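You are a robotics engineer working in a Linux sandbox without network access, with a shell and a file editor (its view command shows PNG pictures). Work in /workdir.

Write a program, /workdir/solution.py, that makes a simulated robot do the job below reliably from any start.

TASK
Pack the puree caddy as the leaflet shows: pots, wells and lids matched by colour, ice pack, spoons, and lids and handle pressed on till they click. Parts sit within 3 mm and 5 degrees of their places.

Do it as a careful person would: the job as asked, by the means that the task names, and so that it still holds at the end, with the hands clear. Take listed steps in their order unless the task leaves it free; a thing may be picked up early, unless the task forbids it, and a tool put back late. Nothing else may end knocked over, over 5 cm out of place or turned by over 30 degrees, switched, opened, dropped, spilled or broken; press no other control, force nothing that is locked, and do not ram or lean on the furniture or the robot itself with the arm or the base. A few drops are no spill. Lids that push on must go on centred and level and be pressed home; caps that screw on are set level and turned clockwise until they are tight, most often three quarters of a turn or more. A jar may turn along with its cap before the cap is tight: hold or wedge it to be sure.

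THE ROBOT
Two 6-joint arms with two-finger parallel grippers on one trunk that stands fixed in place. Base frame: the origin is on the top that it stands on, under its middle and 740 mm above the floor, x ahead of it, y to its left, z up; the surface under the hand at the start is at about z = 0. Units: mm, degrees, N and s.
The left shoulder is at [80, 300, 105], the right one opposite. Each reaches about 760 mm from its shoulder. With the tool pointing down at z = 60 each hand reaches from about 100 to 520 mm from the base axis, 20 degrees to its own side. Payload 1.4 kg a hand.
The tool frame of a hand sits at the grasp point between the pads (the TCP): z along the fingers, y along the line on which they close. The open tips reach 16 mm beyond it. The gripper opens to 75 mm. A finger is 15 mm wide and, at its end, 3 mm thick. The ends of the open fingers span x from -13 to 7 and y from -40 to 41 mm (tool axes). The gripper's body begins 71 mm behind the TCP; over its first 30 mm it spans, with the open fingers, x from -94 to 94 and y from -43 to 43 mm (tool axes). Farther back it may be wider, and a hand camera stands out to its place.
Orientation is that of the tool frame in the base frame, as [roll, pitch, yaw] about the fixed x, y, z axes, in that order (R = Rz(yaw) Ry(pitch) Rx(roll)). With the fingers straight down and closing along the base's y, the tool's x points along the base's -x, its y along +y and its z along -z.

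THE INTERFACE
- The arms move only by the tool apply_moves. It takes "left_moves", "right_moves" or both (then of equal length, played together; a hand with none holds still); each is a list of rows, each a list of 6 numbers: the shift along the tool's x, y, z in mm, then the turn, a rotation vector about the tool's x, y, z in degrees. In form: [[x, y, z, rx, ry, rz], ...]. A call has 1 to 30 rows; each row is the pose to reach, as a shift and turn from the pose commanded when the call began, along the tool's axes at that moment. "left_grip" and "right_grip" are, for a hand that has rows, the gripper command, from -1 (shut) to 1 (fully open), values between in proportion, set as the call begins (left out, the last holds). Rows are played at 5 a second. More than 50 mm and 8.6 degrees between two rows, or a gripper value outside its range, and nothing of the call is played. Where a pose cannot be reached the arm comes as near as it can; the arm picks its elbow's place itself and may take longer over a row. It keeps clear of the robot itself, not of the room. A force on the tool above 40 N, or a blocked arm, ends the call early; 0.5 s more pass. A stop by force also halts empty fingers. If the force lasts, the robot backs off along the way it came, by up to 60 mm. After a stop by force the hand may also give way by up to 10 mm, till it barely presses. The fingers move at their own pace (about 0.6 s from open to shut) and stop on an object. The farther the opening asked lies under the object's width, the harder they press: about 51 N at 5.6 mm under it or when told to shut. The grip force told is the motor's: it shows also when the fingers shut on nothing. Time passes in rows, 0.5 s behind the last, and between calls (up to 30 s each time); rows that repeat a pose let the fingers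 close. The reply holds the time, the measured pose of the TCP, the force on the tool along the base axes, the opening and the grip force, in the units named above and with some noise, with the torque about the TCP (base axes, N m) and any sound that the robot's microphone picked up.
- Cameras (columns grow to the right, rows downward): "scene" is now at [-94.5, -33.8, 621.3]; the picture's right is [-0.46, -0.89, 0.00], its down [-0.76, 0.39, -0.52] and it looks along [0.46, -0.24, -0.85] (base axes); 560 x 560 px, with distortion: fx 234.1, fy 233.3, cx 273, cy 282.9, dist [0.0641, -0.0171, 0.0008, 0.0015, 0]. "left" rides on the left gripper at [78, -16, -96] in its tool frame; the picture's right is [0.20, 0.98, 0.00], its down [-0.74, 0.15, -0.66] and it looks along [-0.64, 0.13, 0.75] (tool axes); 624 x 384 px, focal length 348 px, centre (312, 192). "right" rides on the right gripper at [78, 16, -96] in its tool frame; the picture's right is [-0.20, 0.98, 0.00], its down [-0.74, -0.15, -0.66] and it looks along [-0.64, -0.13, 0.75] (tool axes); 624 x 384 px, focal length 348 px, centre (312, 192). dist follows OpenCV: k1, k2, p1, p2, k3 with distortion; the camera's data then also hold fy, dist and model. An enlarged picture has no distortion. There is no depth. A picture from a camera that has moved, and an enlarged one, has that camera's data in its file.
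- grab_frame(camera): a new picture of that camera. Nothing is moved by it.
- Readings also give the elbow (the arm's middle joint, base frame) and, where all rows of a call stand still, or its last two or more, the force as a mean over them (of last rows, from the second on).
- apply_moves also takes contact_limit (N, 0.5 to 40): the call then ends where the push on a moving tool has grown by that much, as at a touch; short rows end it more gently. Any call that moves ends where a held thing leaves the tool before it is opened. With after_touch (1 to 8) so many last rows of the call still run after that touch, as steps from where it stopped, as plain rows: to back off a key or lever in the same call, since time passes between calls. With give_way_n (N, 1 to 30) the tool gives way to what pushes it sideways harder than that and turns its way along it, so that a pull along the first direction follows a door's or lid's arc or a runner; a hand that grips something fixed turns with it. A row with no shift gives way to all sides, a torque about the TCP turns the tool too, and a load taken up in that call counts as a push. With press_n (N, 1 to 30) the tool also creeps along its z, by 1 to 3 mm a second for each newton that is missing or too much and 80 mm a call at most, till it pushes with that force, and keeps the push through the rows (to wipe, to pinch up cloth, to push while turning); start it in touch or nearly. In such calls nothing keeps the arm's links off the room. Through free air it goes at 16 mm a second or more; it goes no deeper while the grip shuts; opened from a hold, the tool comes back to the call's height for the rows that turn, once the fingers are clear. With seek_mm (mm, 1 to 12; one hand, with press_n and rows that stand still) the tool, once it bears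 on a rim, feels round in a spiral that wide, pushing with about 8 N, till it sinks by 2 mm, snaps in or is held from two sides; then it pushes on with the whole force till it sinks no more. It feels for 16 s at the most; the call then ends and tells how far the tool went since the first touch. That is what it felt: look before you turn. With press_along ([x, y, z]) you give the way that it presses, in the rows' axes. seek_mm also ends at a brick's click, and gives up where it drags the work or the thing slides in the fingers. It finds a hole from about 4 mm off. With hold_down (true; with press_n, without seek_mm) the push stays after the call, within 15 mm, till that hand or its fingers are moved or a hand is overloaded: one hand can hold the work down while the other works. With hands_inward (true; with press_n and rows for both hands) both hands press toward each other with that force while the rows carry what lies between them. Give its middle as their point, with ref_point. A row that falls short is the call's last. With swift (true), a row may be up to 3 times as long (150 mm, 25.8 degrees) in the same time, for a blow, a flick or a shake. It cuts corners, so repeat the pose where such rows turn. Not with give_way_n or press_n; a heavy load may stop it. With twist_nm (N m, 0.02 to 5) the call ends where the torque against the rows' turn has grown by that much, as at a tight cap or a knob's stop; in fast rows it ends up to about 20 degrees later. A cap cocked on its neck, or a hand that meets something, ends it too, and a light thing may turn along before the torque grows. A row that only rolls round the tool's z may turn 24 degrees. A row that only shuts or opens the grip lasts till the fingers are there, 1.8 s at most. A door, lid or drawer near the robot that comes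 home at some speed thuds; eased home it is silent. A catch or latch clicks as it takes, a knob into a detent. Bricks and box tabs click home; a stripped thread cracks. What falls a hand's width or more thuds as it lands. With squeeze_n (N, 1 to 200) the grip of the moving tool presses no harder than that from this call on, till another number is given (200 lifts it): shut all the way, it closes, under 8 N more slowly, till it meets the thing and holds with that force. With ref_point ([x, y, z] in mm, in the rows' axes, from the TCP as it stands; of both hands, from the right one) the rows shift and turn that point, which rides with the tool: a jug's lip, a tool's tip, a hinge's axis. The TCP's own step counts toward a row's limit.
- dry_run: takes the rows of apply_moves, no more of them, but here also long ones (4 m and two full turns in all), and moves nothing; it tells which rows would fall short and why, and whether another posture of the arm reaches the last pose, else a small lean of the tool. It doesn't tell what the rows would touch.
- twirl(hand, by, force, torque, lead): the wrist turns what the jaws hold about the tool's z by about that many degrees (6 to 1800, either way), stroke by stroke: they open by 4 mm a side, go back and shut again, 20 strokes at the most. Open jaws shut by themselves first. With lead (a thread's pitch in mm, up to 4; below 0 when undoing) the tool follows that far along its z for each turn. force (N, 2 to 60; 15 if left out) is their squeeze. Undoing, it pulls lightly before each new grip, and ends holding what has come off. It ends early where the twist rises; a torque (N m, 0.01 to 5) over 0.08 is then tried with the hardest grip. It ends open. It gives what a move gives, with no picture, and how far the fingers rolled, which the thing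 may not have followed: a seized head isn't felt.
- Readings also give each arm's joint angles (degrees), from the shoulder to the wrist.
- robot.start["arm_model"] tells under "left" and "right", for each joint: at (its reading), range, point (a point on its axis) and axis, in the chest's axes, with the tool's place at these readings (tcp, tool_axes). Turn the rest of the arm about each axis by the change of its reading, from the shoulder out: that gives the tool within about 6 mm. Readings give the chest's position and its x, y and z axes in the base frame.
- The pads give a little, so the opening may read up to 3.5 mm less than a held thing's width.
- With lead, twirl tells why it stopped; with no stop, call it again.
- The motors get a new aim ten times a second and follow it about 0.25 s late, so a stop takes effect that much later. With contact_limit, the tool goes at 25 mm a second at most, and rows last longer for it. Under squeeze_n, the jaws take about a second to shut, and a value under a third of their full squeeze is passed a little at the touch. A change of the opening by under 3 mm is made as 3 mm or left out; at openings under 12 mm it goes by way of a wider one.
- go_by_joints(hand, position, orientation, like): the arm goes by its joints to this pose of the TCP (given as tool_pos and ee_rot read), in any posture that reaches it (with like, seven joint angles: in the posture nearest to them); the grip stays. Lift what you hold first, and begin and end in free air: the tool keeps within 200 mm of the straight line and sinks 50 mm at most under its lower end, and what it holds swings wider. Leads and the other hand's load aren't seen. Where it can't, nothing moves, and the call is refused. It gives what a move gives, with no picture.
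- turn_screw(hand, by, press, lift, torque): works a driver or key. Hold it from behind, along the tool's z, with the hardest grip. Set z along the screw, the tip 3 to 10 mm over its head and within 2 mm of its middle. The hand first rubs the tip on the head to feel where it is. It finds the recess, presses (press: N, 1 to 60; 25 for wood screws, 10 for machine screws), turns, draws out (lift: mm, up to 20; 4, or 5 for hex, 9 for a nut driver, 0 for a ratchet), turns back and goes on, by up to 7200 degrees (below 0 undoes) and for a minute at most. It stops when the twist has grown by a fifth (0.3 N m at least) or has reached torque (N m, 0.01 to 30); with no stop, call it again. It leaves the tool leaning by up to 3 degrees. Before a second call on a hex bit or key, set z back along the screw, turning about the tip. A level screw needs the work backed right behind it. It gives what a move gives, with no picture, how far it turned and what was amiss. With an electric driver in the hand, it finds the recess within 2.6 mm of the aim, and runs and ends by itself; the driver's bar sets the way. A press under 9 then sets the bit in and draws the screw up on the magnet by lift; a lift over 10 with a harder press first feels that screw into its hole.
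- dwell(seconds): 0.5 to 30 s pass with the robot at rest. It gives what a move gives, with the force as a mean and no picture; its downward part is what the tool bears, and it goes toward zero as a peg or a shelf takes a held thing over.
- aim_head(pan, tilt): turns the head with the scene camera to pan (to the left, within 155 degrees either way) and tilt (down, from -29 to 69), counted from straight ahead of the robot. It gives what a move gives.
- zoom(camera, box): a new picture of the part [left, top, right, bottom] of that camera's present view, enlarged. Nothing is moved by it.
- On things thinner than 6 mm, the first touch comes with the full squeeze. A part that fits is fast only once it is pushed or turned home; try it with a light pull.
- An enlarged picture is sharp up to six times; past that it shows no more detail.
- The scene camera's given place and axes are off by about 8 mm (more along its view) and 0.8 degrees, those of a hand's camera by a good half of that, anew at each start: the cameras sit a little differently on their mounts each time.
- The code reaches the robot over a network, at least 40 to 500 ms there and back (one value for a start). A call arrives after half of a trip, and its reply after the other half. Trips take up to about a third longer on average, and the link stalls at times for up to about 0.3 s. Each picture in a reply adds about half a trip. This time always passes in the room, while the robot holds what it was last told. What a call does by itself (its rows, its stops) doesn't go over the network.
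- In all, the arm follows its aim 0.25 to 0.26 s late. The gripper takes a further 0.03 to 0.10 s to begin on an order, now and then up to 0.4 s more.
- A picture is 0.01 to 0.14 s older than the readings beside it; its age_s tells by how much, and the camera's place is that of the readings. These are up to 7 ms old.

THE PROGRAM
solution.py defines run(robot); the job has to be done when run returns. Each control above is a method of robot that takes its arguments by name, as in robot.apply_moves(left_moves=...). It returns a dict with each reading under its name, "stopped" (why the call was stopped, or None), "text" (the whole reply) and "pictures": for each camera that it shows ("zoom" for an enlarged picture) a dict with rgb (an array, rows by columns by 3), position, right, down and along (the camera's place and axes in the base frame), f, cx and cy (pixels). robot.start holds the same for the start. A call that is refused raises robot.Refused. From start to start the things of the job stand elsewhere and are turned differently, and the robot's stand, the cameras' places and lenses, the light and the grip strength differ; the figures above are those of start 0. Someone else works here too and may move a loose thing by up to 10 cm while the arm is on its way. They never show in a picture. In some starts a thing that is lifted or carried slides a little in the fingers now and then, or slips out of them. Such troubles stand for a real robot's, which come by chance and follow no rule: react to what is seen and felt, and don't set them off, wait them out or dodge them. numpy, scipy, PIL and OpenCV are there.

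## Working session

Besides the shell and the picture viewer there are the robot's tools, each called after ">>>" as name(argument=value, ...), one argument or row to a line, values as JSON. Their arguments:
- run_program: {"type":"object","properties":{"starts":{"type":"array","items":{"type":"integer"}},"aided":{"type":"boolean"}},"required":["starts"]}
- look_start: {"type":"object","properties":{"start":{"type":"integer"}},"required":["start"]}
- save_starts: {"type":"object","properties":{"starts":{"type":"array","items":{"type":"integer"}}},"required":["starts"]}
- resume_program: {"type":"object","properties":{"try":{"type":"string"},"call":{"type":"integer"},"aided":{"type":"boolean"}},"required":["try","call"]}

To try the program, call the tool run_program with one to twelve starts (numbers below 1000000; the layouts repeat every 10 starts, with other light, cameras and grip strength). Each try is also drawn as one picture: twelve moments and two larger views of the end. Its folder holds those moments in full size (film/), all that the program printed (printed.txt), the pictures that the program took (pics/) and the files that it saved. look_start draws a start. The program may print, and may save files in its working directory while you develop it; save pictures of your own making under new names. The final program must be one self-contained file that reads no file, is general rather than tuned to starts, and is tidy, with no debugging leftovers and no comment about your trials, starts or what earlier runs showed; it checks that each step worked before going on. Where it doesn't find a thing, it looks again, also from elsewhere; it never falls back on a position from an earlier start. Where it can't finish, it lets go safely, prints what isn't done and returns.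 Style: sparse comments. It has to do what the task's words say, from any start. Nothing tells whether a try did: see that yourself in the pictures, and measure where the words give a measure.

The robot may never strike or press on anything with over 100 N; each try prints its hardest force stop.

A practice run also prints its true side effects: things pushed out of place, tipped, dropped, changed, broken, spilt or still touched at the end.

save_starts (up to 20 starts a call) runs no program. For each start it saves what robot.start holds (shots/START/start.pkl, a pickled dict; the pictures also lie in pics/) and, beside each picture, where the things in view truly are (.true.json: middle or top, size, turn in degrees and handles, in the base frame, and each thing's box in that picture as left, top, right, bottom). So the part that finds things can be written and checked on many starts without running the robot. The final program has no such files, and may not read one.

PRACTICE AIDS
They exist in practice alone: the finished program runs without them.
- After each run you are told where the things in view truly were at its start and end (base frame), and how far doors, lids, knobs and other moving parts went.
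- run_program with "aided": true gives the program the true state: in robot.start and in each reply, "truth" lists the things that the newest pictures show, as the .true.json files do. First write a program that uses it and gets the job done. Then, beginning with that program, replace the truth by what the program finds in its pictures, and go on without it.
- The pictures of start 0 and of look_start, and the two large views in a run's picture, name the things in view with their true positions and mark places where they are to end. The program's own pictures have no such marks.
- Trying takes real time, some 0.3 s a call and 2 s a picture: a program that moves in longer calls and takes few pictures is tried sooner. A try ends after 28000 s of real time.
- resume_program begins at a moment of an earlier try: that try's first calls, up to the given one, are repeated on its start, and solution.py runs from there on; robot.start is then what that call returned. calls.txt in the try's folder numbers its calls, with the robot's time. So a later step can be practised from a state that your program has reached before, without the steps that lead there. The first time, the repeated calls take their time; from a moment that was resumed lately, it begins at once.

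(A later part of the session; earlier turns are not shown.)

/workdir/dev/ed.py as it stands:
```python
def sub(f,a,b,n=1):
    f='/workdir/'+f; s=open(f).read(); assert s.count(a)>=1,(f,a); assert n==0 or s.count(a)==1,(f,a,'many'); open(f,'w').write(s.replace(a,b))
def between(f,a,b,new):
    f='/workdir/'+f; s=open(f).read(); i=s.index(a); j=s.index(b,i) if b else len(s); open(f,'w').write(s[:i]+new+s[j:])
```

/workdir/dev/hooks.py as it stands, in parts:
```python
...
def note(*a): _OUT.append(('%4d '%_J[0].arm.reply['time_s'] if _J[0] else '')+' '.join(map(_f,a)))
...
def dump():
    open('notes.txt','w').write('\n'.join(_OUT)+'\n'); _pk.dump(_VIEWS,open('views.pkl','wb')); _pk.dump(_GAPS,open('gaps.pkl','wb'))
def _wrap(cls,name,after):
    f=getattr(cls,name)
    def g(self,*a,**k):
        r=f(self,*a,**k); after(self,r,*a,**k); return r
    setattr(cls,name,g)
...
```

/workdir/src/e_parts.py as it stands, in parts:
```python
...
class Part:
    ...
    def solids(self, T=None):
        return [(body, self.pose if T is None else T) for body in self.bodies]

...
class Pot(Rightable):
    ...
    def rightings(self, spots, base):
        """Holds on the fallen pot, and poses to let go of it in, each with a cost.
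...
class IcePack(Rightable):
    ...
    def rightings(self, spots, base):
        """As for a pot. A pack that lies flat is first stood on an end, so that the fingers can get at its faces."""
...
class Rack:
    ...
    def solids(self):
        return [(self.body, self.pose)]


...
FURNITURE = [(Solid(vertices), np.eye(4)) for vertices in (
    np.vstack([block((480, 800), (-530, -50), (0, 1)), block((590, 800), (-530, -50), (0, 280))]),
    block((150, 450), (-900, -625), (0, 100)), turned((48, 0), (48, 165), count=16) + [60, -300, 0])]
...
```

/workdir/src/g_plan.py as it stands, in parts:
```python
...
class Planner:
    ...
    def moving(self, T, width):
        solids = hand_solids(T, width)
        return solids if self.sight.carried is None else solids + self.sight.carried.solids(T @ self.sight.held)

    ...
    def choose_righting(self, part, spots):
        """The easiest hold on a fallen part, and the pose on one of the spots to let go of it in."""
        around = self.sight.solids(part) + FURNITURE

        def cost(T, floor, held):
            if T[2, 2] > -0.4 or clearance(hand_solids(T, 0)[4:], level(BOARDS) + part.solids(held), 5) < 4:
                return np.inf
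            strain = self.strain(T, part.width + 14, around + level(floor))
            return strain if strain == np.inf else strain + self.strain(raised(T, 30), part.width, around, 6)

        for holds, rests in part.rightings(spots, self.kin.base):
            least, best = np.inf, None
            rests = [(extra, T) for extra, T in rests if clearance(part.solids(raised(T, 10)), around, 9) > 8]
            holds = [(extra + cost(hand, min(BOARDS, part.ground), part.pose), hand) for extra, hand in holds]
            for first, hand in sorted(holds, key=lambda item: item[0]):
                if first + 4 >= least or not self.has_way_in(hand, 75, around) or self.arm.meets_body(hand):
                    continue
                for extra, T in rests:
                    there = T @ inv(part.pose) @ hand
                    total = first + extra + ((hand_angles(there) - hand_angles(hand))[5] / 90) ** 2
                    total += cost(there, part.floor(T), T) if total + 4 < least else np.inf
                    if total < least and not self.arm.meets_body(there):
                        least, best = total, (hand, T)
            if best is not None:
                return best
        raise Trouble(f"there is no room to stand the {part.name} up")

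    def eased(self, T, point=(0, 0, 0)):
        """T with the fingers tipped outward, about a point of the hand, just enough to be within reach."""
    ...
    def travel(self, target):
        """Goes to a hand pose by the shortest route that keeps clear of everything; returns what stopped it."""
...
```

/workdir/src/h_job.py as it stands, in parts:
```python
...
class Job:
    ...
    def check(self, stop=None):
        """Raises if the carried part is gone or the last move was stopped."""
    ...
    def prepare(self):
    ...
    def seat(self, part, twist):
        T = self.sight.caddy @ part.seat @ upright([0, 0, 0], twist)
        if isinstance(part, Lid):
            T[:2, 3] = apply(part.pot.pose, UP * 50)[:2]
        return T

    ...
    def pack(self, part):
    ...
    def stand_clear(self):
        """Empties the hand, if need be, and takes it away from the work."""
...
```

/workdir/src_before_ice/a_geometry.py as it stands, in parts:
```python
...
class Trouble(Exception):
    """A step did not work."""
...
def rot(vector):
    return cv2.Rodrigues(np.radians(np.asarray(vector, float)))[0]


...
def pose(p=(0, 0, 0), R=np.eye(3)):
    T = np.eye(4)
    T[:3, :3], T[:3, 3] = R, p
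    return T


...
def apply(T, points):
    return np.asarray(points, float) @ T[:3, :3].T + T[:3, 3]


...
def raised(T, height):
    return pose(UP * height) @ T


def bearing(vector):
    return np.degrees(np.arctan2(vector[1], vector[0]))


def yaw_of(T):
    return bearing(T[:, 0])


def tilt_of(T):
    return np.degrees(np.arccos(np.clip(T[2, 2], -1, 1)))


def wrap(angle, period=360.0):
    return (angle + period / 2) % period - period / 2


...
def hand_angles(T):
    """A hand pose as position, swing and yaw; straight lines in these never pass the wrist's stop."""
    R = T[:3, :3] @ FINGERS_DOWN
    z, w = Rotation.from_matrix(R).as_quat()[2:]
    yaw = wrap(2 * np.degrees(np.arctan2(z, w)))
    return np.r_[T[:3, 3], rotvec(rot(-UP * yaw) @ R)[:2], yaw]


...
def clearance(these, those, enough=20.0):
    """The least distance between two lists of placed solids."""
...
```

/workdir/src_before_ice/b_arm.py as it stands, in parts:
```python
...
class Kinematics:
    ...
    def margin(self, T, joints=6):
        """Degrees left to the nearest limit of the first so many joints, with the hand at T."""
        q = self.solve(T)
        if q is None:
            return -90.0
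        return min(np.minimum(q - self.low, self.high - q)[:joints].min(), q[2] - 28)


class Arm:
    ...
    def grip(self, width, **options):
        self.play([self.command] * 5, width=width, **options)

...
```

```bash
cd /workdir; cat src/f_sight.py; cat dev/hooks.py; cat dev/drop.py dev/drop2.py; cat dev/t_ice.py
```

```text
# ---------------------------------------------------------------- what stands where

class Sight:
    """The cameras, and where they have shown the caddy and the parts to be."""

    def __init__(self, robot, arm):
        self.robot, self.arm, self.kin = robot, arm, arm.kin
        self.scene = robot.start["pictures"]["scene"]
        self.lens = View(robot.start["pictures"]["right"], inv(arm.read))
        self.scene_fix = self.drift = np.eye(4)
        self.scene_white = self.hand_white = np.ones(3)
        self.caddy = self.look = self.carried = self.held = None
        self.parts, self.rack = [], Rack()

    def hand_view(self, part=None):
        """The hand camera's picture, enlarged round a part if one is given."""
        if part is None:
            picture = self.robot.grab_frame(camera="right")["pictures"]["right"]
        else:
            points = apply(part.pose, np.vstack([body.vertices for body in part.bodies]))
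            uv, size = self.lens.project(points, self.arm.pose @ self.lens.T @ self.kin.mount()), self.lens.size
            low, high = np.clip([uv.min(0) - 30, uv.max(0) + 30], 0, size)
            half = size / 2 * np.clip(((high - low) / size).max(), 0.35, 1)
            middle = np.clip((low + high) / 2, half, size - half)
            box = [int(v) for v in np.r_[middle - half, middle + half]]
            picture = self.robot.zoom(camera="right", box=box)["pictures"]["zoom"]
        view = View(picture, self.kin.error(self.arm.q), self.kin.mount())
        view.white, view.screens = self.hand_white, hand_solids(self.arm.pose, self.arm.width)[:5]
        return view

    def scene_view(self, centre, radius):
        """An enlarged picture of what lies within radius of a point."""
        wide = View(self.scene, self.scene_fix)
        half = np.clip(wide.f * radius / norm(centre - wide.T[:3, 3]), 47, 270)
        middle = np.clip(wide.project(centre), half, wide.size - half)
        box = [int(v) for v in np.r_[middle - half, middle + half]]
        view = View(self.robot.zoom(camera="scene", box=box)["pictures"]["zoom"], self.scene_fix)
        view.white, view.screens, view.trust = self.scene_white, self.arm.solids(), 0.3
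        return view

    def solids(self, *apart):
        """The caddy, the rack and the parts whose places are known, but for these."""
        solids = [(CADDY, self.caddy)]
        for thing in self.parts + [self.rack]:
            if thing.pose is not None and thing not in apart:
                solids += thing.solids()
        return solids

    def screens(self, part, T):
        """What may hide a part that stands at T."""
        return self.solids(part) + level(T[2, 3] + part.sunk - 2.5)

    def turn_head(self, by):
        """Turns the head from where it was first aimed."""
        pan, tilt = self.robot.start["head pan, tilt"]
        self.robot.aim_head(pan=pan + by, tilt=tilt)
        self.scene = self.robot.grab_frame(camera="scene")["pictures"]["scene"]

    def find_caddy(self):
        """Looks for the caddy all over the arm's reach, and lists the parts for the colours of its wells."""
        ahead = upright([290, -240, DECK], -90)
        caddy = match_caddy(self.scene_view(ahead[:3, 3], 400), ahead, 220, 40)
        scene = self.scene_view(caddy[:3, 3], 170)
        caddy = match_caddy(scene, caddy, 16, 4)
        scene.white = self.scene_white = deck_colour(scene, caddy)
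        colours = ring_colours(scene, caddy)
        self.look = caddy_look(colours)
        in_scene, share, _ = fit_outline([scene], self.look, caddy, [10, 10, 15, 2, 2, 3])
        if share > 0.6:
            self.caddy, self.scene_fix, self.parts = caddy, caddy @ inv(in_scene), list_parts(colours)
        return share > 0.6

    def sighting(self):
        """The joints, the hand camera's given pose, the caddy's pose as it sees it and its white; or None."""
        view = self.hand_view()
        seen = match_caddy(view, self.caddy, 30, 6)
        view.white = deck_colour(view, seen)
        for reach in (6, 3):
            seen, share, length = fit_outline([view], self.look, seen, [10, 10, 10, 4, 4, 4], reach=reach)
        return (self.arm.q, view.given, inv(view.T) @ seen, view.white) if share > 0.6 and length > 300 else None

    def calibrate(self, sightings):
        """Fits the errors of the arm and of both cameras to sightings of the caddy."""
        caddy = self.kin.fit([sighting[:3] for sighting in sightings], inv(self.drift) @ self.caddy)
        shift = caddy @ inv(self.caddy)
        self.caddy, self.scene_fix, self.drift = caddy, shift @ self.scene_fix, shift @ self.drift
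        self.hand_white = np.median([sighting[3] for sighting in sightings], axis=0)
        for thing in self.parts + [self.rack]:
            if thing.pose is not None:
                thing.pose = shift @ thing.pose

    def track_caddy(self):
        """Measures the caddy anew with the head camera, and returns the view. What is packed goes with it."""
        scene = self.scene_view(apply(self.caddy, UP * 20), 170)
        screens = self.solids()[1:]
        T, share, _ = fit_outline([scene], self.look, self.caddy, [2, 2, 0, 0, 0, 1], screens=screens)
        if share < 0.7:
            wide = self.scene_view(self.caddy[:3, 3], 280)
            guess = match_caddy(wide, self.caddy, 130, 40)
            moved = fit_outline([wide], self.look, guess, [6, 6, 0, 0, 0, 3], screens=screens)
            if moved[1] > share:
                scene, (T, share, _) = wide, moved
        if share < 0.45:
            raise Trouble("the caddy was not found")
        for part in self.parts:
            if part.packed:
                part.pose = T @ inv(self.caddy) @ part.pose
        self.caddy = T
        return scene

    def caddy_views(self):
        """Both cameras' views of the caddy, made to agree on where it is."""
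        hand, scene = self.hand_view(), self.track_caddy()
        spread = [0.7] * 3 + [0.35] * 3
        seen, share, _ = fit_outline([hand], self.look, self.caddy, spread, hand.T, 4, self.solids()[1:])
        if share > 0.6:
            hand.T = self.caddy @ inv(seen) @ hand.T
        return [hand, scene]

    def may_stand(self, T):
        """Whether a pose is beside the caddy, on it, or in one of its seats."""
        p = apply(inv(self.caddy), T[:3, 3])
        seated = any(norm(p - part.seat[:3, 3]) < 10 for part in self.parts)
        return abs(p[0]) > 118 or abs(p[1]) > 85 or p[2] > -6 or seated

    def candidates(self, part, views, near, reach, least=0.68):
        """Poses within reach of a guess at which a standing part shows, each with how well it does."""
        guesses = [near]
        if reach:
            turns = [nudge(near, np.r_[0, 0, 0, 0, 0, turn]) for turn in part.turns]
            screens = self.screens(part, near)
            guesses = [view.slid(T, part.look.middle, z) for view in views
                       for T in match_outline(view, part.look, turns, reach, screens, 4) for z in part.floors]
        others = [other.pose[:3, 3] for other in self.parts if other is not part and other.pose is not None]
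        found, spread = [], [6, 6, 0.7, 0, 0, 4 if len(part.turns) > 1 else 0]
        for guess in guesses:
            screens = self.screens(part, guess)
            if reach and filled(views, part.look, guess, screens) < 0.25:
                continue
            T, share, length = fit_outline(views, part.look, guess, spread, screens=screens)
            if share > least and length > 50 and all(norm(T[:3, 3] - p) > 40 for p in others) and self.may_stand(T):
                likely = abs(T[2, 3] - part.foot) < 2.5 or norm(gap(T, self.caddy @ part.seat)[:3]) < 3
                found.append((share ** 2 * np.sqrt(length) * (1.15 if likely else 1), T))
        return found

    def find(self, part, views, near, reach=0, least=0.68):
        """Looks for a standing part within reach of a guess, and keeps its pose if it is there."""
        found = self.candidates(part, views, near, reach, least)
        if found:
            before, part.pose = part.pose, max(found, key=lambda item: item[0])[1]
            if isinstance(part, Pot):
                part.votes *= before is not None and norm(gap(before, part.pose)) < 7
                part.read_label(views, self.solids(part))
            if isinstance(part, Handle) and (self.rack.pose is None or norm(gap(self.rack.pose, part.pose)) < 10):
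                self.rack.pose = part.pose
            if isinstance(part, Spoon) and self.rack.pose is not None:
                part.pose = upright(part.pose[:3, 3], yaw_of(self.rack.pose))
        return bool(found)

    def survey(self, by_hand=True):
        """Looks all over the table for the parts whose places are not known."""
        places = np.array([[320, y, 30] for y in (20, -240, -490)])
        views = [(self.scene_view(place, 220), place) for place in places]
        if by_hand:
            hand = self.hand_view()
            views.append((hand, hand.on_plane(hand.size * [0.5, 0.3], 30)))
        found = []
        for part, (view, place) in itertools.product(self.parts, views):
            if part.pose is None:
                near = upright([place[0], place[1], part.foot], yaw_of(self.caddy))
                found += [(score, part, view, T) for score, T in self.candidates(part, [view], near, 170)]
        for _, part, view, T in sorted(found, key=lambda item: -item[0]):
            if part.pose is None:
                self.find(part, [view], T, least=0.6)

    def fit_fallen(self, part, views, guesses, rise):
        """Poses of a part that may lie anyhow, fitted from guesses whose height is good to rise; each with a score."""
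        screens, flank = self.solids(part), part.flank
        others = [other.pose[:2, 3] for other in self.parts if other is not part and other.pose is not None]
        for guess in guesses:
            pivot = pose(apply(guess, flank.middle))
            T, share, length = fit_outline(views, flank, guess, [8, 8, rise, 15, 15, 15], pivot, screens=screens)
            mistaken = part.round and any(norm(apply(T, flank.middle)[:2] - p) < 40 for p in others)
            if share > 0.35 and not mistaken:
                yield share * length * filled(views, flank, T, screens), T

    def spot_fallen(self, part):
        """The head camera's three best guesses at where a fallen part lies, each with its view."""
        found, middle = [], part.flank.middle
        for place in itertools.product((170, 370), (50, -150, -350), [35]):
            view = self.scene_view(np.array(place), 190)
            guesses = match_outline(view, part.flank, part.lying(place), 125, self.solids(part), 4)
            found += [(score, view, T) for score, T in self.fit_fallen(part, [view], guesses, 4)]
        best = []
        for _, view, T in sorted(found, key=lambda item: -item[0]):
            if all(norm(apply(T, middle) - apply(other, middle)) > 30 for _, other in best):
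                best.append((view, T))
        return best[:3]

    def measure_fallen(self, part, views):
        """The pose of a fallen part that the first view has shown; None if the others do not bear it out."""
        middle = pose(apply(part.pose, part.flank.middle))
        guesses = [T for z in range(14, 71, 14) for T in part.lying(views[0].slid(middle, [0, 0, 0], z)[:3, 3])]
        score, T = max(self.fit_fallen(part, views, guesses, 8), key=lambda item: item[0], default=(0, None))
        return part.way_up(views, T, self.solids(part)) if score > 30 else None

    def find_again(self, part, views):
        """Looks for a standing part where it was, then nearby."""
        return (self.find(part, views, part.pose, least=0.5 if part.round else 0.6)
                or any(self.find(part, [view], part.pose) for view in views)
                or self.find(part, views, part.pose, 120))

    def check_neighbours(self, part, views):
        """Looks again at the loose parts round a part; tells whether they stand as they did."""
        same = True
        for other in self.parts:
            before = other.pose
            if other is part or other.packed or before is None or norm(before[:3, 3] - part.pose[:3, 3]) > 250:
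                continue
            screens = self.screens(other, before)
            if sum(len(edge_points(view, other.look, before, 1, screens)[0]) for view in views) > 45:
                self.find_again(other, views)
                same &= norm(gap(before, other.pose)) < 6
        return same

    def check_round(self, part):
        """Looks again at a part and its neighbours; tells whether all stand as they did."""
        before, views = part.pose, [self.hand_view(), self.scene_view(part.pose[:3, 3], 200)]
        if not self.find_again(part, views):
            part.pose = None
            return False
        return self.check_neighbours(part, views) and norm(gap(before, part.pose)) < 6

    def measure_held(self, views):
        """Measures how the carried part sits in the fingers."""
        part, hand = self.carried, self.arm.pose
        spread = [3, 1.2, 3, 1, 4, 0 if part.round else 1]
        screens = self.solids(part)

        def fit(x, z, pitch, reach=4):
            guess = hand @ pose([x, 0, z], rot([0, pitch, 0])) @ self.held
            return fit_outline(views, part.look, guess, spread, hand, reach, screens)

        T, share, length = max(fit(0, 0, 0, 2), fit(0, 0, 0), key=lambda found: found[1])
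        if share < 0.8 or norm(gap(T, hand @ self.held)) > 2.5:
            slides = itertools.product((0, -6, 6), (0, 6, 12, -6), (0, -7, 7, -14, 14, -22, 22))
            fits = [fit(*slide) for slide in slides] + [(T, share, length)]
            T, share, length = max(fits, key=lambda found: found[1] * found[2])
        if share < 0.55 or length < 50:
            raise Trouble(f"the {part.name} does not show in the fingers")
        part.pose = T
        if isinstance(part, Pot):
            part.read_label(views, screens)
        self.held = inv(hand) @ part.pose


import pickle as _pk, traceback as _tb, sys as _sys, builtins as _bi
_OUT=[]; _VIEWS=[]; _J=[None]
def _f(x): return np.array2string(x,precision=1,suppress_small=True,max_line_width=200,separator=',').replace(' ','') if isinstance(x,np.ndarray) else ('%.2f'%x if isinstance(x,float) else str(x))
def note(*a): _OUT.append(('%4d '%_J[0].arm.reply['time_s'] if _J[0] else '')+' '.join(map(_f,a)))
def print(*a): note('!!' if 'is packed' not in str(a) else 'DONE',*a); _bi.print(*a)
def dump():
    open('notes.txt','w').write('\n'.join(_OUT)+'\n'); _pk.dump(_VIEWS,open('views.pkl','wb')); _pk.dump(_GAPS,open('gaps.pkl','wb'))
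def _wrap(cls,name,after):
    f=getattr(cls,name)
    def g(self,*a,**k):
        r=f(self,*a,**k); after(self,r,*a,**k); return r
    setattr(cls,name,g)
def _keep(s,v,*a,**k):
    j=_J[0]; fr=_sys._getframe(2); tag=fr.f_code.co_name
    _VIEWS.append(dict(png=cv2.imencode('.jpg',v.rgb.astype(np.uint8),[1,97,7,0x111111])[1],T=v.T,given=v.given,f=v.f,centre=v.centre,tag=tag,white=v.white,hand=s.arm.pose,width=s.arm.width,q=s.arm.q,
        caddy=s.caddy,rack=s.rack.pose,kin=s.kin.values,poses={p.name:p.pose for p in s.parts},carried=s.carried and s.carried.name,held=s.held,t=s.arm.reply['time_s'],part=getattr(j,'_part','')))
_wrap(Sight,'hand_view',_keep); _wrap(Sight,'scene_view',_keep)
_GAPS=[]
def _played(s,r,*a,**k):
    _GAPS.append((s.reply['time_s'],_sys._getframe(2).f_code.co_name,gap(s.read,s.command),s.force,s.width))
    if r: note('!! STOP',r[:110],s.pose[:3,3],s.force,s.width)
    if s.short: note('!! SHORT',_sys._getframe(2).f_code.co_name,[l[58:] for l in s.reply['text'].split('\n') if 'out of reach' in l],hand_angles(s.pose))
    h=[l for l in s.reply['text'].split('\n') if l.startswith('heard')]
    if h: note('  ',h[0],'F',s.force)
_wrap(Arm,'play',_played)
_wrap(Job,'tour',lambda j,r:note('cal' if r else '!! cal',j.sight.caddy[:3,3],yaw_of(j.sight.caddy),r,j.sight.drift[:2,3]))
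_wrap(Job,'visit',lambda j,r,T:r or note('!! no visit',hand_angles(T)))
_wrap(Sight,'survey',lambda s,r,**k:note('survey',*[p.name[:3]+p.name[-1]+_f(None if p.pose is None else np.r_[p.pose[:3,3],yaw_of(p.pose)].round().astype(int)) for p in s.parts]))
_wrap(Planner,'choose_grasp',lambda s,r,p:r[0] and note('== %s'%p.name,p.pose[:3,3],yaw_of(p.pose),'yaw %d lean %d twist %d'%(wrap(r[0][0]),r[0][1],r[1])))
def _delta(name,get,label):
    f=getattr(Sight,name)
    def g(s,*a,**k):
        b=get(s); r=f(s,*a,**k); d=label(b,get(s))
        if name=='caddy_views': d=np.r_[d,gap(s.kin.error(s.arm.q)@r[0].given@s.kin.mount(),r[0].T)]
        note(('!!' if norm(d)>3 else '  ')+name,d); return r
    setattr(Sight,name,g)
_delta('measure_held',lambda s:s.held,lambda a,b:gap(np.eye(4),b@inv(a))); _delta('caddy_views',lambda s:s.caddy,lambda a,b:gap(a,b)[[0,1,5]])
_cr=Sight.check_round
def _check_round(s,part):
    b={p:p.pose for p in s.parts}; r=_cr(s,part)
    for p in s.parts:
        if b[p] is not None and (p.pose is None or norm(gap(b[p],p.pose))>5): note('!! moved',p.name,None if p.pose is None else gap(b[p],p.pose)[[0,1,2,5]])
    return r
Sight.check_round=_check_round
_wrap(Job,'lower',lambda s,r,seated,h:note('  lower' if r else '!! lower',r,gap(seated@s.sight.held,s.arm.pose@s.sight.held),s.arm.force))
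_wrap(Job,'press',lambda s,r,*a: r or note('!! press failed',s.arm.force))
_fo=fit_outline; _LAST=[None]
def fit_outline(*a,**k): _LAST[0]=_fo(*a,**k); return _LAST[0]
_wrap(Job,'measure_seated',lambda j,m,p,tw:note('!! inspect None',_LAST[0][1]) if m is None else note('  inspect',m,*_LAST[0][1:]))
_wrap(Job,'slide_caddy',lambda j,r,by:note('!! slid',by,j.sight.caddy[:3,3],yaw_of(j.sight.caddy)))
_wrap(Arm,'meets_body',lambda a,r,T:r and note('!! body',hand_angles(T)))
_pack=Job.pack
def _pk2(s,p): s._part=p.name; return _pack(s,p)
Job.pack=_pk2
_init=Job.__init__
def _init2(s,r): _init(s,r); _J[0]=s
Job.__init__=_init2
import random
def run(robot):
    job=Job(robot); S=job.sight; arm=job.arm; rec=[]
    try:
        job.prepare(); rng=random.Random(int(abs(robot.start['right_tool_pos'][0])*1000+robot.start['pictures']['scene']['f']*100))
        c=S.caddy[:3,3]
        spots=[(c[0]-50,c[1]+50,45),(c[0]+40,c[1]+135,0),(150,-70,50),(270,20,50)]; rng.shuffle(spots)
        spots.sort(key=lambda s:s[1]==20)
        order=[S.parts[i] for i in rng.sample(range(4),4)]
        for part,(x,y,lean) in zip(order,spots):
            job.pick(part)
            for k in range(20):
                yaw=np.degrees(np.arctan2(y+300,x-60))+rng.uniform(-100,100); l=lean*rng.choice((1,-1))
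                T=hand_pose((x+rng.uniform(-10,10),y+rng.uniform(-10,10),120),yaw,l)
                try:
                    if arm.kin.margin(T)>2 and not job.plan.travel(T): break
                except Trouble: pass
            arm.grip(75,squeeze_n=200); S.carried=part.pose=None; job.back_off()
        job.visit(job.plan.eased(hand_pose(*LOOKOUTS[0])))
        truth=robot.grab_frame(camera='scene')['truth']
        pots=[t for t in (truth['things'] if isinstance(truth,dict) else truth) if 'puree pot' in t['name']]
        def survey():
            for y in (20,-240,-490): S.scene_view(np.array([320,y,30]),220)
        survey()
        def near():
            for t in pots: S.scene_view(np.array(t['centre']),90)
        near()
        def hand(t):
            x,y,_=t['centre']
            for turn in (-70,0,70):
                if job.visit(job.plan.eased(hand_pose((x,y,130),np.degrees(np.arctan2(y+300,x-60))+turn))): S.hand_view()
        for t in pots:
            if t['centre'][2]>0: hand(t)
            print(t)
        _pk.dump(pots,open('pots.pkl','wb'))
    except Exception: print(_tb.format_exc())
    dump()
import random
_wrap(Sight,'spot_fallen',lambda s,r,p:note('!! spot',*[np.r_[apply(T,p.flank.middle),tilt_of(T)].round() for v,T in r]))
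_wrap(Sight,'measure_fallen',lambda s,r,p,v:note('!! fallen',len(v),None if r is None else np.r_[apply(r,p.flank.middle),tilt_of(r),bearing(r[:,2])]))
_wrap(Planner,'choose_righting',lambda s,r,p,v:note('!! righting',hand_angles(r[0]),r[1][:3,3],tilt_of(r[1]),hand_angles(r[1]@inv(p.pose)@r[0])))
_put=Job.put; _dropped=set()
def put(job,part,twist):
    S,arm=job.sight,job.arm
    if isinstance(part,Pot) and part not in _dropped:
        _dropped.add(part)
        st=job.robot.start
        rng=random.Random(int(abs(st['right_tool_pos'][0])*1000+st['pictures']['scene']['f']*100)+len(_dropped))
        a,b=job.origin[:3,3],job.seat(part,twist)[:3,3]
        for k in range(30):
            p=a+(b-a)*rng.uniform(0.15,1.0)
            yaw=bearing(p-arm.kin.base)+rng.uniform(-100,100); l=rng.choice((50,-50,40,-40,25,-25,0))
            T=hand_pose((p[0],p[1],110),yaw,l)
            try:
                if S.carried and arm.kin.margin(T)>2 and clearance(job.plan.moving(T,50),S.solids(part)+FURNITURE)>5 and not job.plan.travel(T): break
            except Trouble: pass
        job.check(); note('!! DROP',hand_angles(arm.pose))
        arm.grip(75,squeeze_n=200); S.carried=part.pose=None
        raise Trouble('dropped for the test')
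    return _put(job,part,twist)
Job.put=put
def run(robot):
    job=Job(robot)
    try:
        job.prepare()
        for part in job.sight.parts[:4]:
            try: job.pack(part)
            except Trouble as e: note('!! FAILED',e); break
        note('DONE')
    except Exception: note('!!',_tb.format_exc())
    dump()
from lib import *
import time
vs=load('047_start618')
k=[i for i,v in enumerate(vs) if 443<v.t<462]; print([(i,vs[i].tag,int(vs[i].t),vs[i].size[0]) for i in k])
v=vs[k[-1]]; j=job_at(v,8); s=j.sight; p=j.P['ice pack']; p.last_held=vs[k[0]-1].poses['ice pack']; p.pose=None; p.sunk=0
w=vs[k[0]]; w.screens=job_at(w,8).arm.solids(); t=time.time()
place=(370,50,35); g=match_outline(w,p.flank,p.lying(place),125,s.solids(p),4); f=sorted(s.fit_fallen(p,[w],g,4),key=lambda x:-x[0])
print(time.time()-t,[(round(a),apply(T,p.flank.middle).round(),round(tilt_of(T))) for a,T in f]); p.pose=f[0][1]
views=[w]+[vs[i] for i in k if vs[i].size[0]!=560]
p.pose=s.measure_fallen(p,views); print(time.time()-t,p.pose,apply(p.pose,p.flank.middle))
mont([overlay(x,p.look,p.pose,s.solids(p),1.5,1.1) for x in views],cols=2)
j.arm.meets_body=lambda T: False
sp=[np.array(x) for x in ([351,63,14],[257,-24,14],[341,-33,14],[265,70,14])]+list(apply(s.caddy, [[-88, 0, 0], [88, 0, 0]]))
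for _ in range(2):
    hand,rest=j.plan.choose_righting(p,sp)
    print(time.time()-t,'hand',hand_angles(hand),'rest',apply(rest,p.flank.middle),tilt_of(rest),yaw_of(rest),'there',hand_angles(rest@inv(p.pose)@hand),'held',(inv(hand)@p.pose)[:3,3]); p.pose=rest
```

```bash
cd /workdir; cat > dev/drop_ice.py <<'E'
import random
_wrap(Sight,'spot_fallen',lambda s,r,p:note('!! spot',*[np.r_[apply(T,p.flank.middle),tilt_of(T)].round() for v,T in r]))
_wrap(Sight,'measure_fallen',lambda s,r,p,v:note('!! fallen',len(v),None if r is None else np.r_[apply(r,p.flank.middle),tilt_of(r),bearing(r[:,2]),r[2,:3]]))
_wrap(Planner,'choose_righting',lambda s,r,p,v:note('!! righting',hand_angles(r[0]),r[1][:3,3],tilt_of(r[1]),yaw_of(r[1]),hand_angles(r[1]@inv(p.pose)@r[0])))
_put=Job.put; _dropped=set()
def put(job,part,twist):
    S,arm=job.sight,job.arm
    if isinstance(part,IcePack) and part not in _dropped:
        _dropped.add(part)
        st=job.robot.start
        rng=random.Random(int(abs(st['right_tool_pos'][0])*1000+st['pictures']['scene']['f']*100)+len(_dropped))
        a,b=job.origin[:3,3],job.seat(part,twist)[:3,3]
        for k in range(40):
            p=a+(b-a)*rng.uniform(0.1,1.0)
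            T=pose([p[0]+rng.uniform(-15,15),p[1]+rng.uniform(-15,15),rng.uniform(60,85)],rot([0,rng.choice((-14,14,-8,8)),0])@job.origin[:3,:3])@inv(S.held)
            T=job.plan.eased(T,S.held[:3,3])
            try:
                if S.carried and arm.kin.margin(T)>0 and clearance(job.plan.moving(T,19),S.solids(part)+FURNITURE)>5 and not job.plan.travel(T): break
            except Trouble: pass
        job.check(); note('!! DROP',hand_angles(arm.pose))
        arm.grip(75,squeeze_n=200); S.carried=part.pose=None
        raise Trouble('dropped for the test')
    return _put(job,part,twist)
Job.put=put
def run(robot):
    job=Job(robot)
    try:
        job.prepare()
        for part in job.sight.parts[:9]:
            try: job.pack(part)
            except Trouble as e: note('!! FAILED',e); break
        note('DONE')
        job.stand_clear()
    except Exception: note('!!',_tb.format_exc())
    dump()
E
cd dev; PYTHONPATH=. python3 - <<'E'
from ed import *
sub('src/g_plan.py',"""            rests = [(extra, T) for extra, T in rests if clearance(part.solids(raised(T, 10)), around, 9) > 8]
""","""            rests = [(extra + askew(T), T) for extra, T in rests if clearance(part.solids(raised(T, 10)), around, 9) > 8]
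""")
sub('src/g_plan.py',"""        for holds, rests in part.rightings(spots, self.kin.base):
""","""        def askew(T):
            return 0 if part.round or tilt_of(T) > 45 else (wrap(yaw_of(T) - yaw_of(self.sight.caddy)) / 45) ** 2

        for holds, rests in part.rightings(spots, self.kin.base):
""")
E
cd ..; dev/build.sh dev/drop_ice.py; cat dev/sum.py; cat dev/lib.py
```

```text
import sys,glob,re
for d in sorted(glob.glob(f'/workdir/runs/{sys.argv[1]}*')):
    try: L=open(d+'/notes.txt').read().split('\n')
    except Exception: print(d,'no notes'); continue
    print('#',d.split('/')[-1],[l[5:90] for l in L if l[5:8]=='cal' or 'DONE' in l]); part=''; ins=[]
    for k,l in enumerate(L):
        if ' == ' in l: part=l.split(' == ')[1].split(' [')[0]
        if '!!' in l and 'Traceback' not in l:
            if 'moved' in l and not 'None' in l:
                v=[float(x) for x in re.findall(r'\[(.*?)\]',l)[0].split(',')]
                if max(map(abs,v))<8: continue
            print(l[:5]+part[:8]+l[7:].replace('stopped in row','row').replace('; the commanded pose is now the measured one','').replace(' (right hand)','')[:170])
        if 'Traceback' in l: print('TRACE',L[-2][:150],[x.strip()[19:] for x in L[k:] if 'File' in x][-2:])
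        if 'inspect' in l and '[' in l:
            v=[float(x) for x in re.findall(r'\[(.*?)\]',l)[0].split(',')]; r=l.split('] ')[1].split()
            if max(map(abs,v))>1.8 or float(r[0])<.7: print(l[:5]+part[:8],l[5:])
import sys,glob,pickle,json
sys.path.insert(0,'/workdir/dev')
from mont import mont
exec(''.join(open(f).read() for f in sorted(glob.glob('/workdir/src/[a-y]_*.py'))))
np.set_printoptions(precision=2,suppress=True,linewidth=170)
def load(run):
    out=[]
    for d in pickle.load(open(f'/workdir/runs/{run}/views.pkl','rb')):
        v=View.__new__(View); v.__dict__.update(d); v.rgb=cv2.imdecode(d['png'],1).astype(np.float32); v.size=np.array(v.rgb.shape[1::-1]); v.trust=0.3 if v.size[0]==560 else 1.0; v.screens=hand_solids(v.hand,v.width)[:5] if hasattr(v,'hand') and v.size[0]!=560 else []; out.append(v)
    return out
def u8(v,gain=1): return np.clip(v.rgb*gain,0,255).astype(np.uint8)
def draw(im,uv,col=(0,255,255),s=1):
    for p in np.asarray(uv).reshape(-1,2):
        if np.isfinite(p).all() and abs(p).max()<5000: cv2.circle(im,tuple(((p*s-.5)*16).astype(int).tolist()),14,col,-1,cv2.LINE_AA,4)
    return im

def true_pose(v,n):
    t=v.tr[n]; return v.W@upright(t['centre'][:2]+[t['foot_top_z'][0]],t['yaw'])
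def overlay(v,look,T,screens=(),reach=1.5,gain=1.5,im=None):
    im=u8(v,gain) if im is None else im
    p,n,px,sc=edge_points(v,look,T,reach,list(screens))
    draw(im,v.project(apply(T,p)),(0,255,255)); draw(im,px,(255,0,255)); return im
def start_of(s): return pickle.load(open(f'/workdir/shots/{s}/start.pkl','rb'))
class FakeRobot:
    def __init__(s,start=0): s.start=start_of(start%10)
def make_parts(cols=('orange','green','purple','yellow')):
    pots=[Pot(PUREES[c],w) for c,w in zip(cols,WELLS)]
    return pots+[Lid(c,p) for c,p in zip(cols,pots)]+[IcePack(),Spoon('far spoon',52),Spoon('near spoon',-52),Handle()]
def job_at(v,start=0):
    """A Job whose state is that when view v was taken."""
    j=Job(FakeRobot(start)); s=j.sight; s.parts=make_parts(); s.caddy=v.caddy; s.rack.pose=v.rack; j.arm.kin.values=getattr(v,'kin',j.arm.kin.values); s.colours=('orange','green','purple','yellow'); s.look=caddy_look(s.colours)
    for p in s.parts:
        p.pose=v.poses.get(p.name)
        if p.name==v.carried: s.carried=p; s.held=v.held
    j.arm.q=v.q; j.arm.read=inv(j.arm.kin.error(v.q))@v.hand; j.arm.width=v.width
    if v.size[0]==560: v.screens=j.arm.solids()
    j.P={p.name:p for p in s.parts}
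    return j
def index(vs): print(' '.join(f"{i}:{v.tag[:6]}{'S' if v.size[0]==560 else ''}@{int(v.t)}" for i,v in enumerate(vs)))
def ideal_job(s,dx=0,dy=0,dyaw=0):
    """A Job with everything at its true place in layout s."""
    j=Job(FakeRobot(s)); S=j.sight; th=[]
    for f in glob.glob(f'/workdir/shots/{s}/pics/*.true.json'): th+=json.load(open(f))['things']
    def get(n): 
        out=[]
        for t in th:
            if t['name']==n and t['centre'] not in [o['centre'] for o in out]: out.append(t)
        return [upright(t['centre'][:2]+[t['foot_top_z'][0]],t['yaw']) for t in sorted(out,key=lambda t:t['centre'][1])]
    S.caddy=nudge(raised(get('puree caddy')[0],30),np.r_[dx,dy,0,0,0,dyaw]); S.parts=make_parts(); j.P={p.name:p for p in S.parts}
    for p in S.parts:
        n=p.name.replace(' pot',' puree pot').replace(' lid',' pot lid').replace('handle','caddy handle')
        p.pose=get('feeding spoon')[p.name=='near spoon'] if 'spoon' in n else get(n)[0]
    S.rack.pose=j.P['handle'].pose
    return j
```

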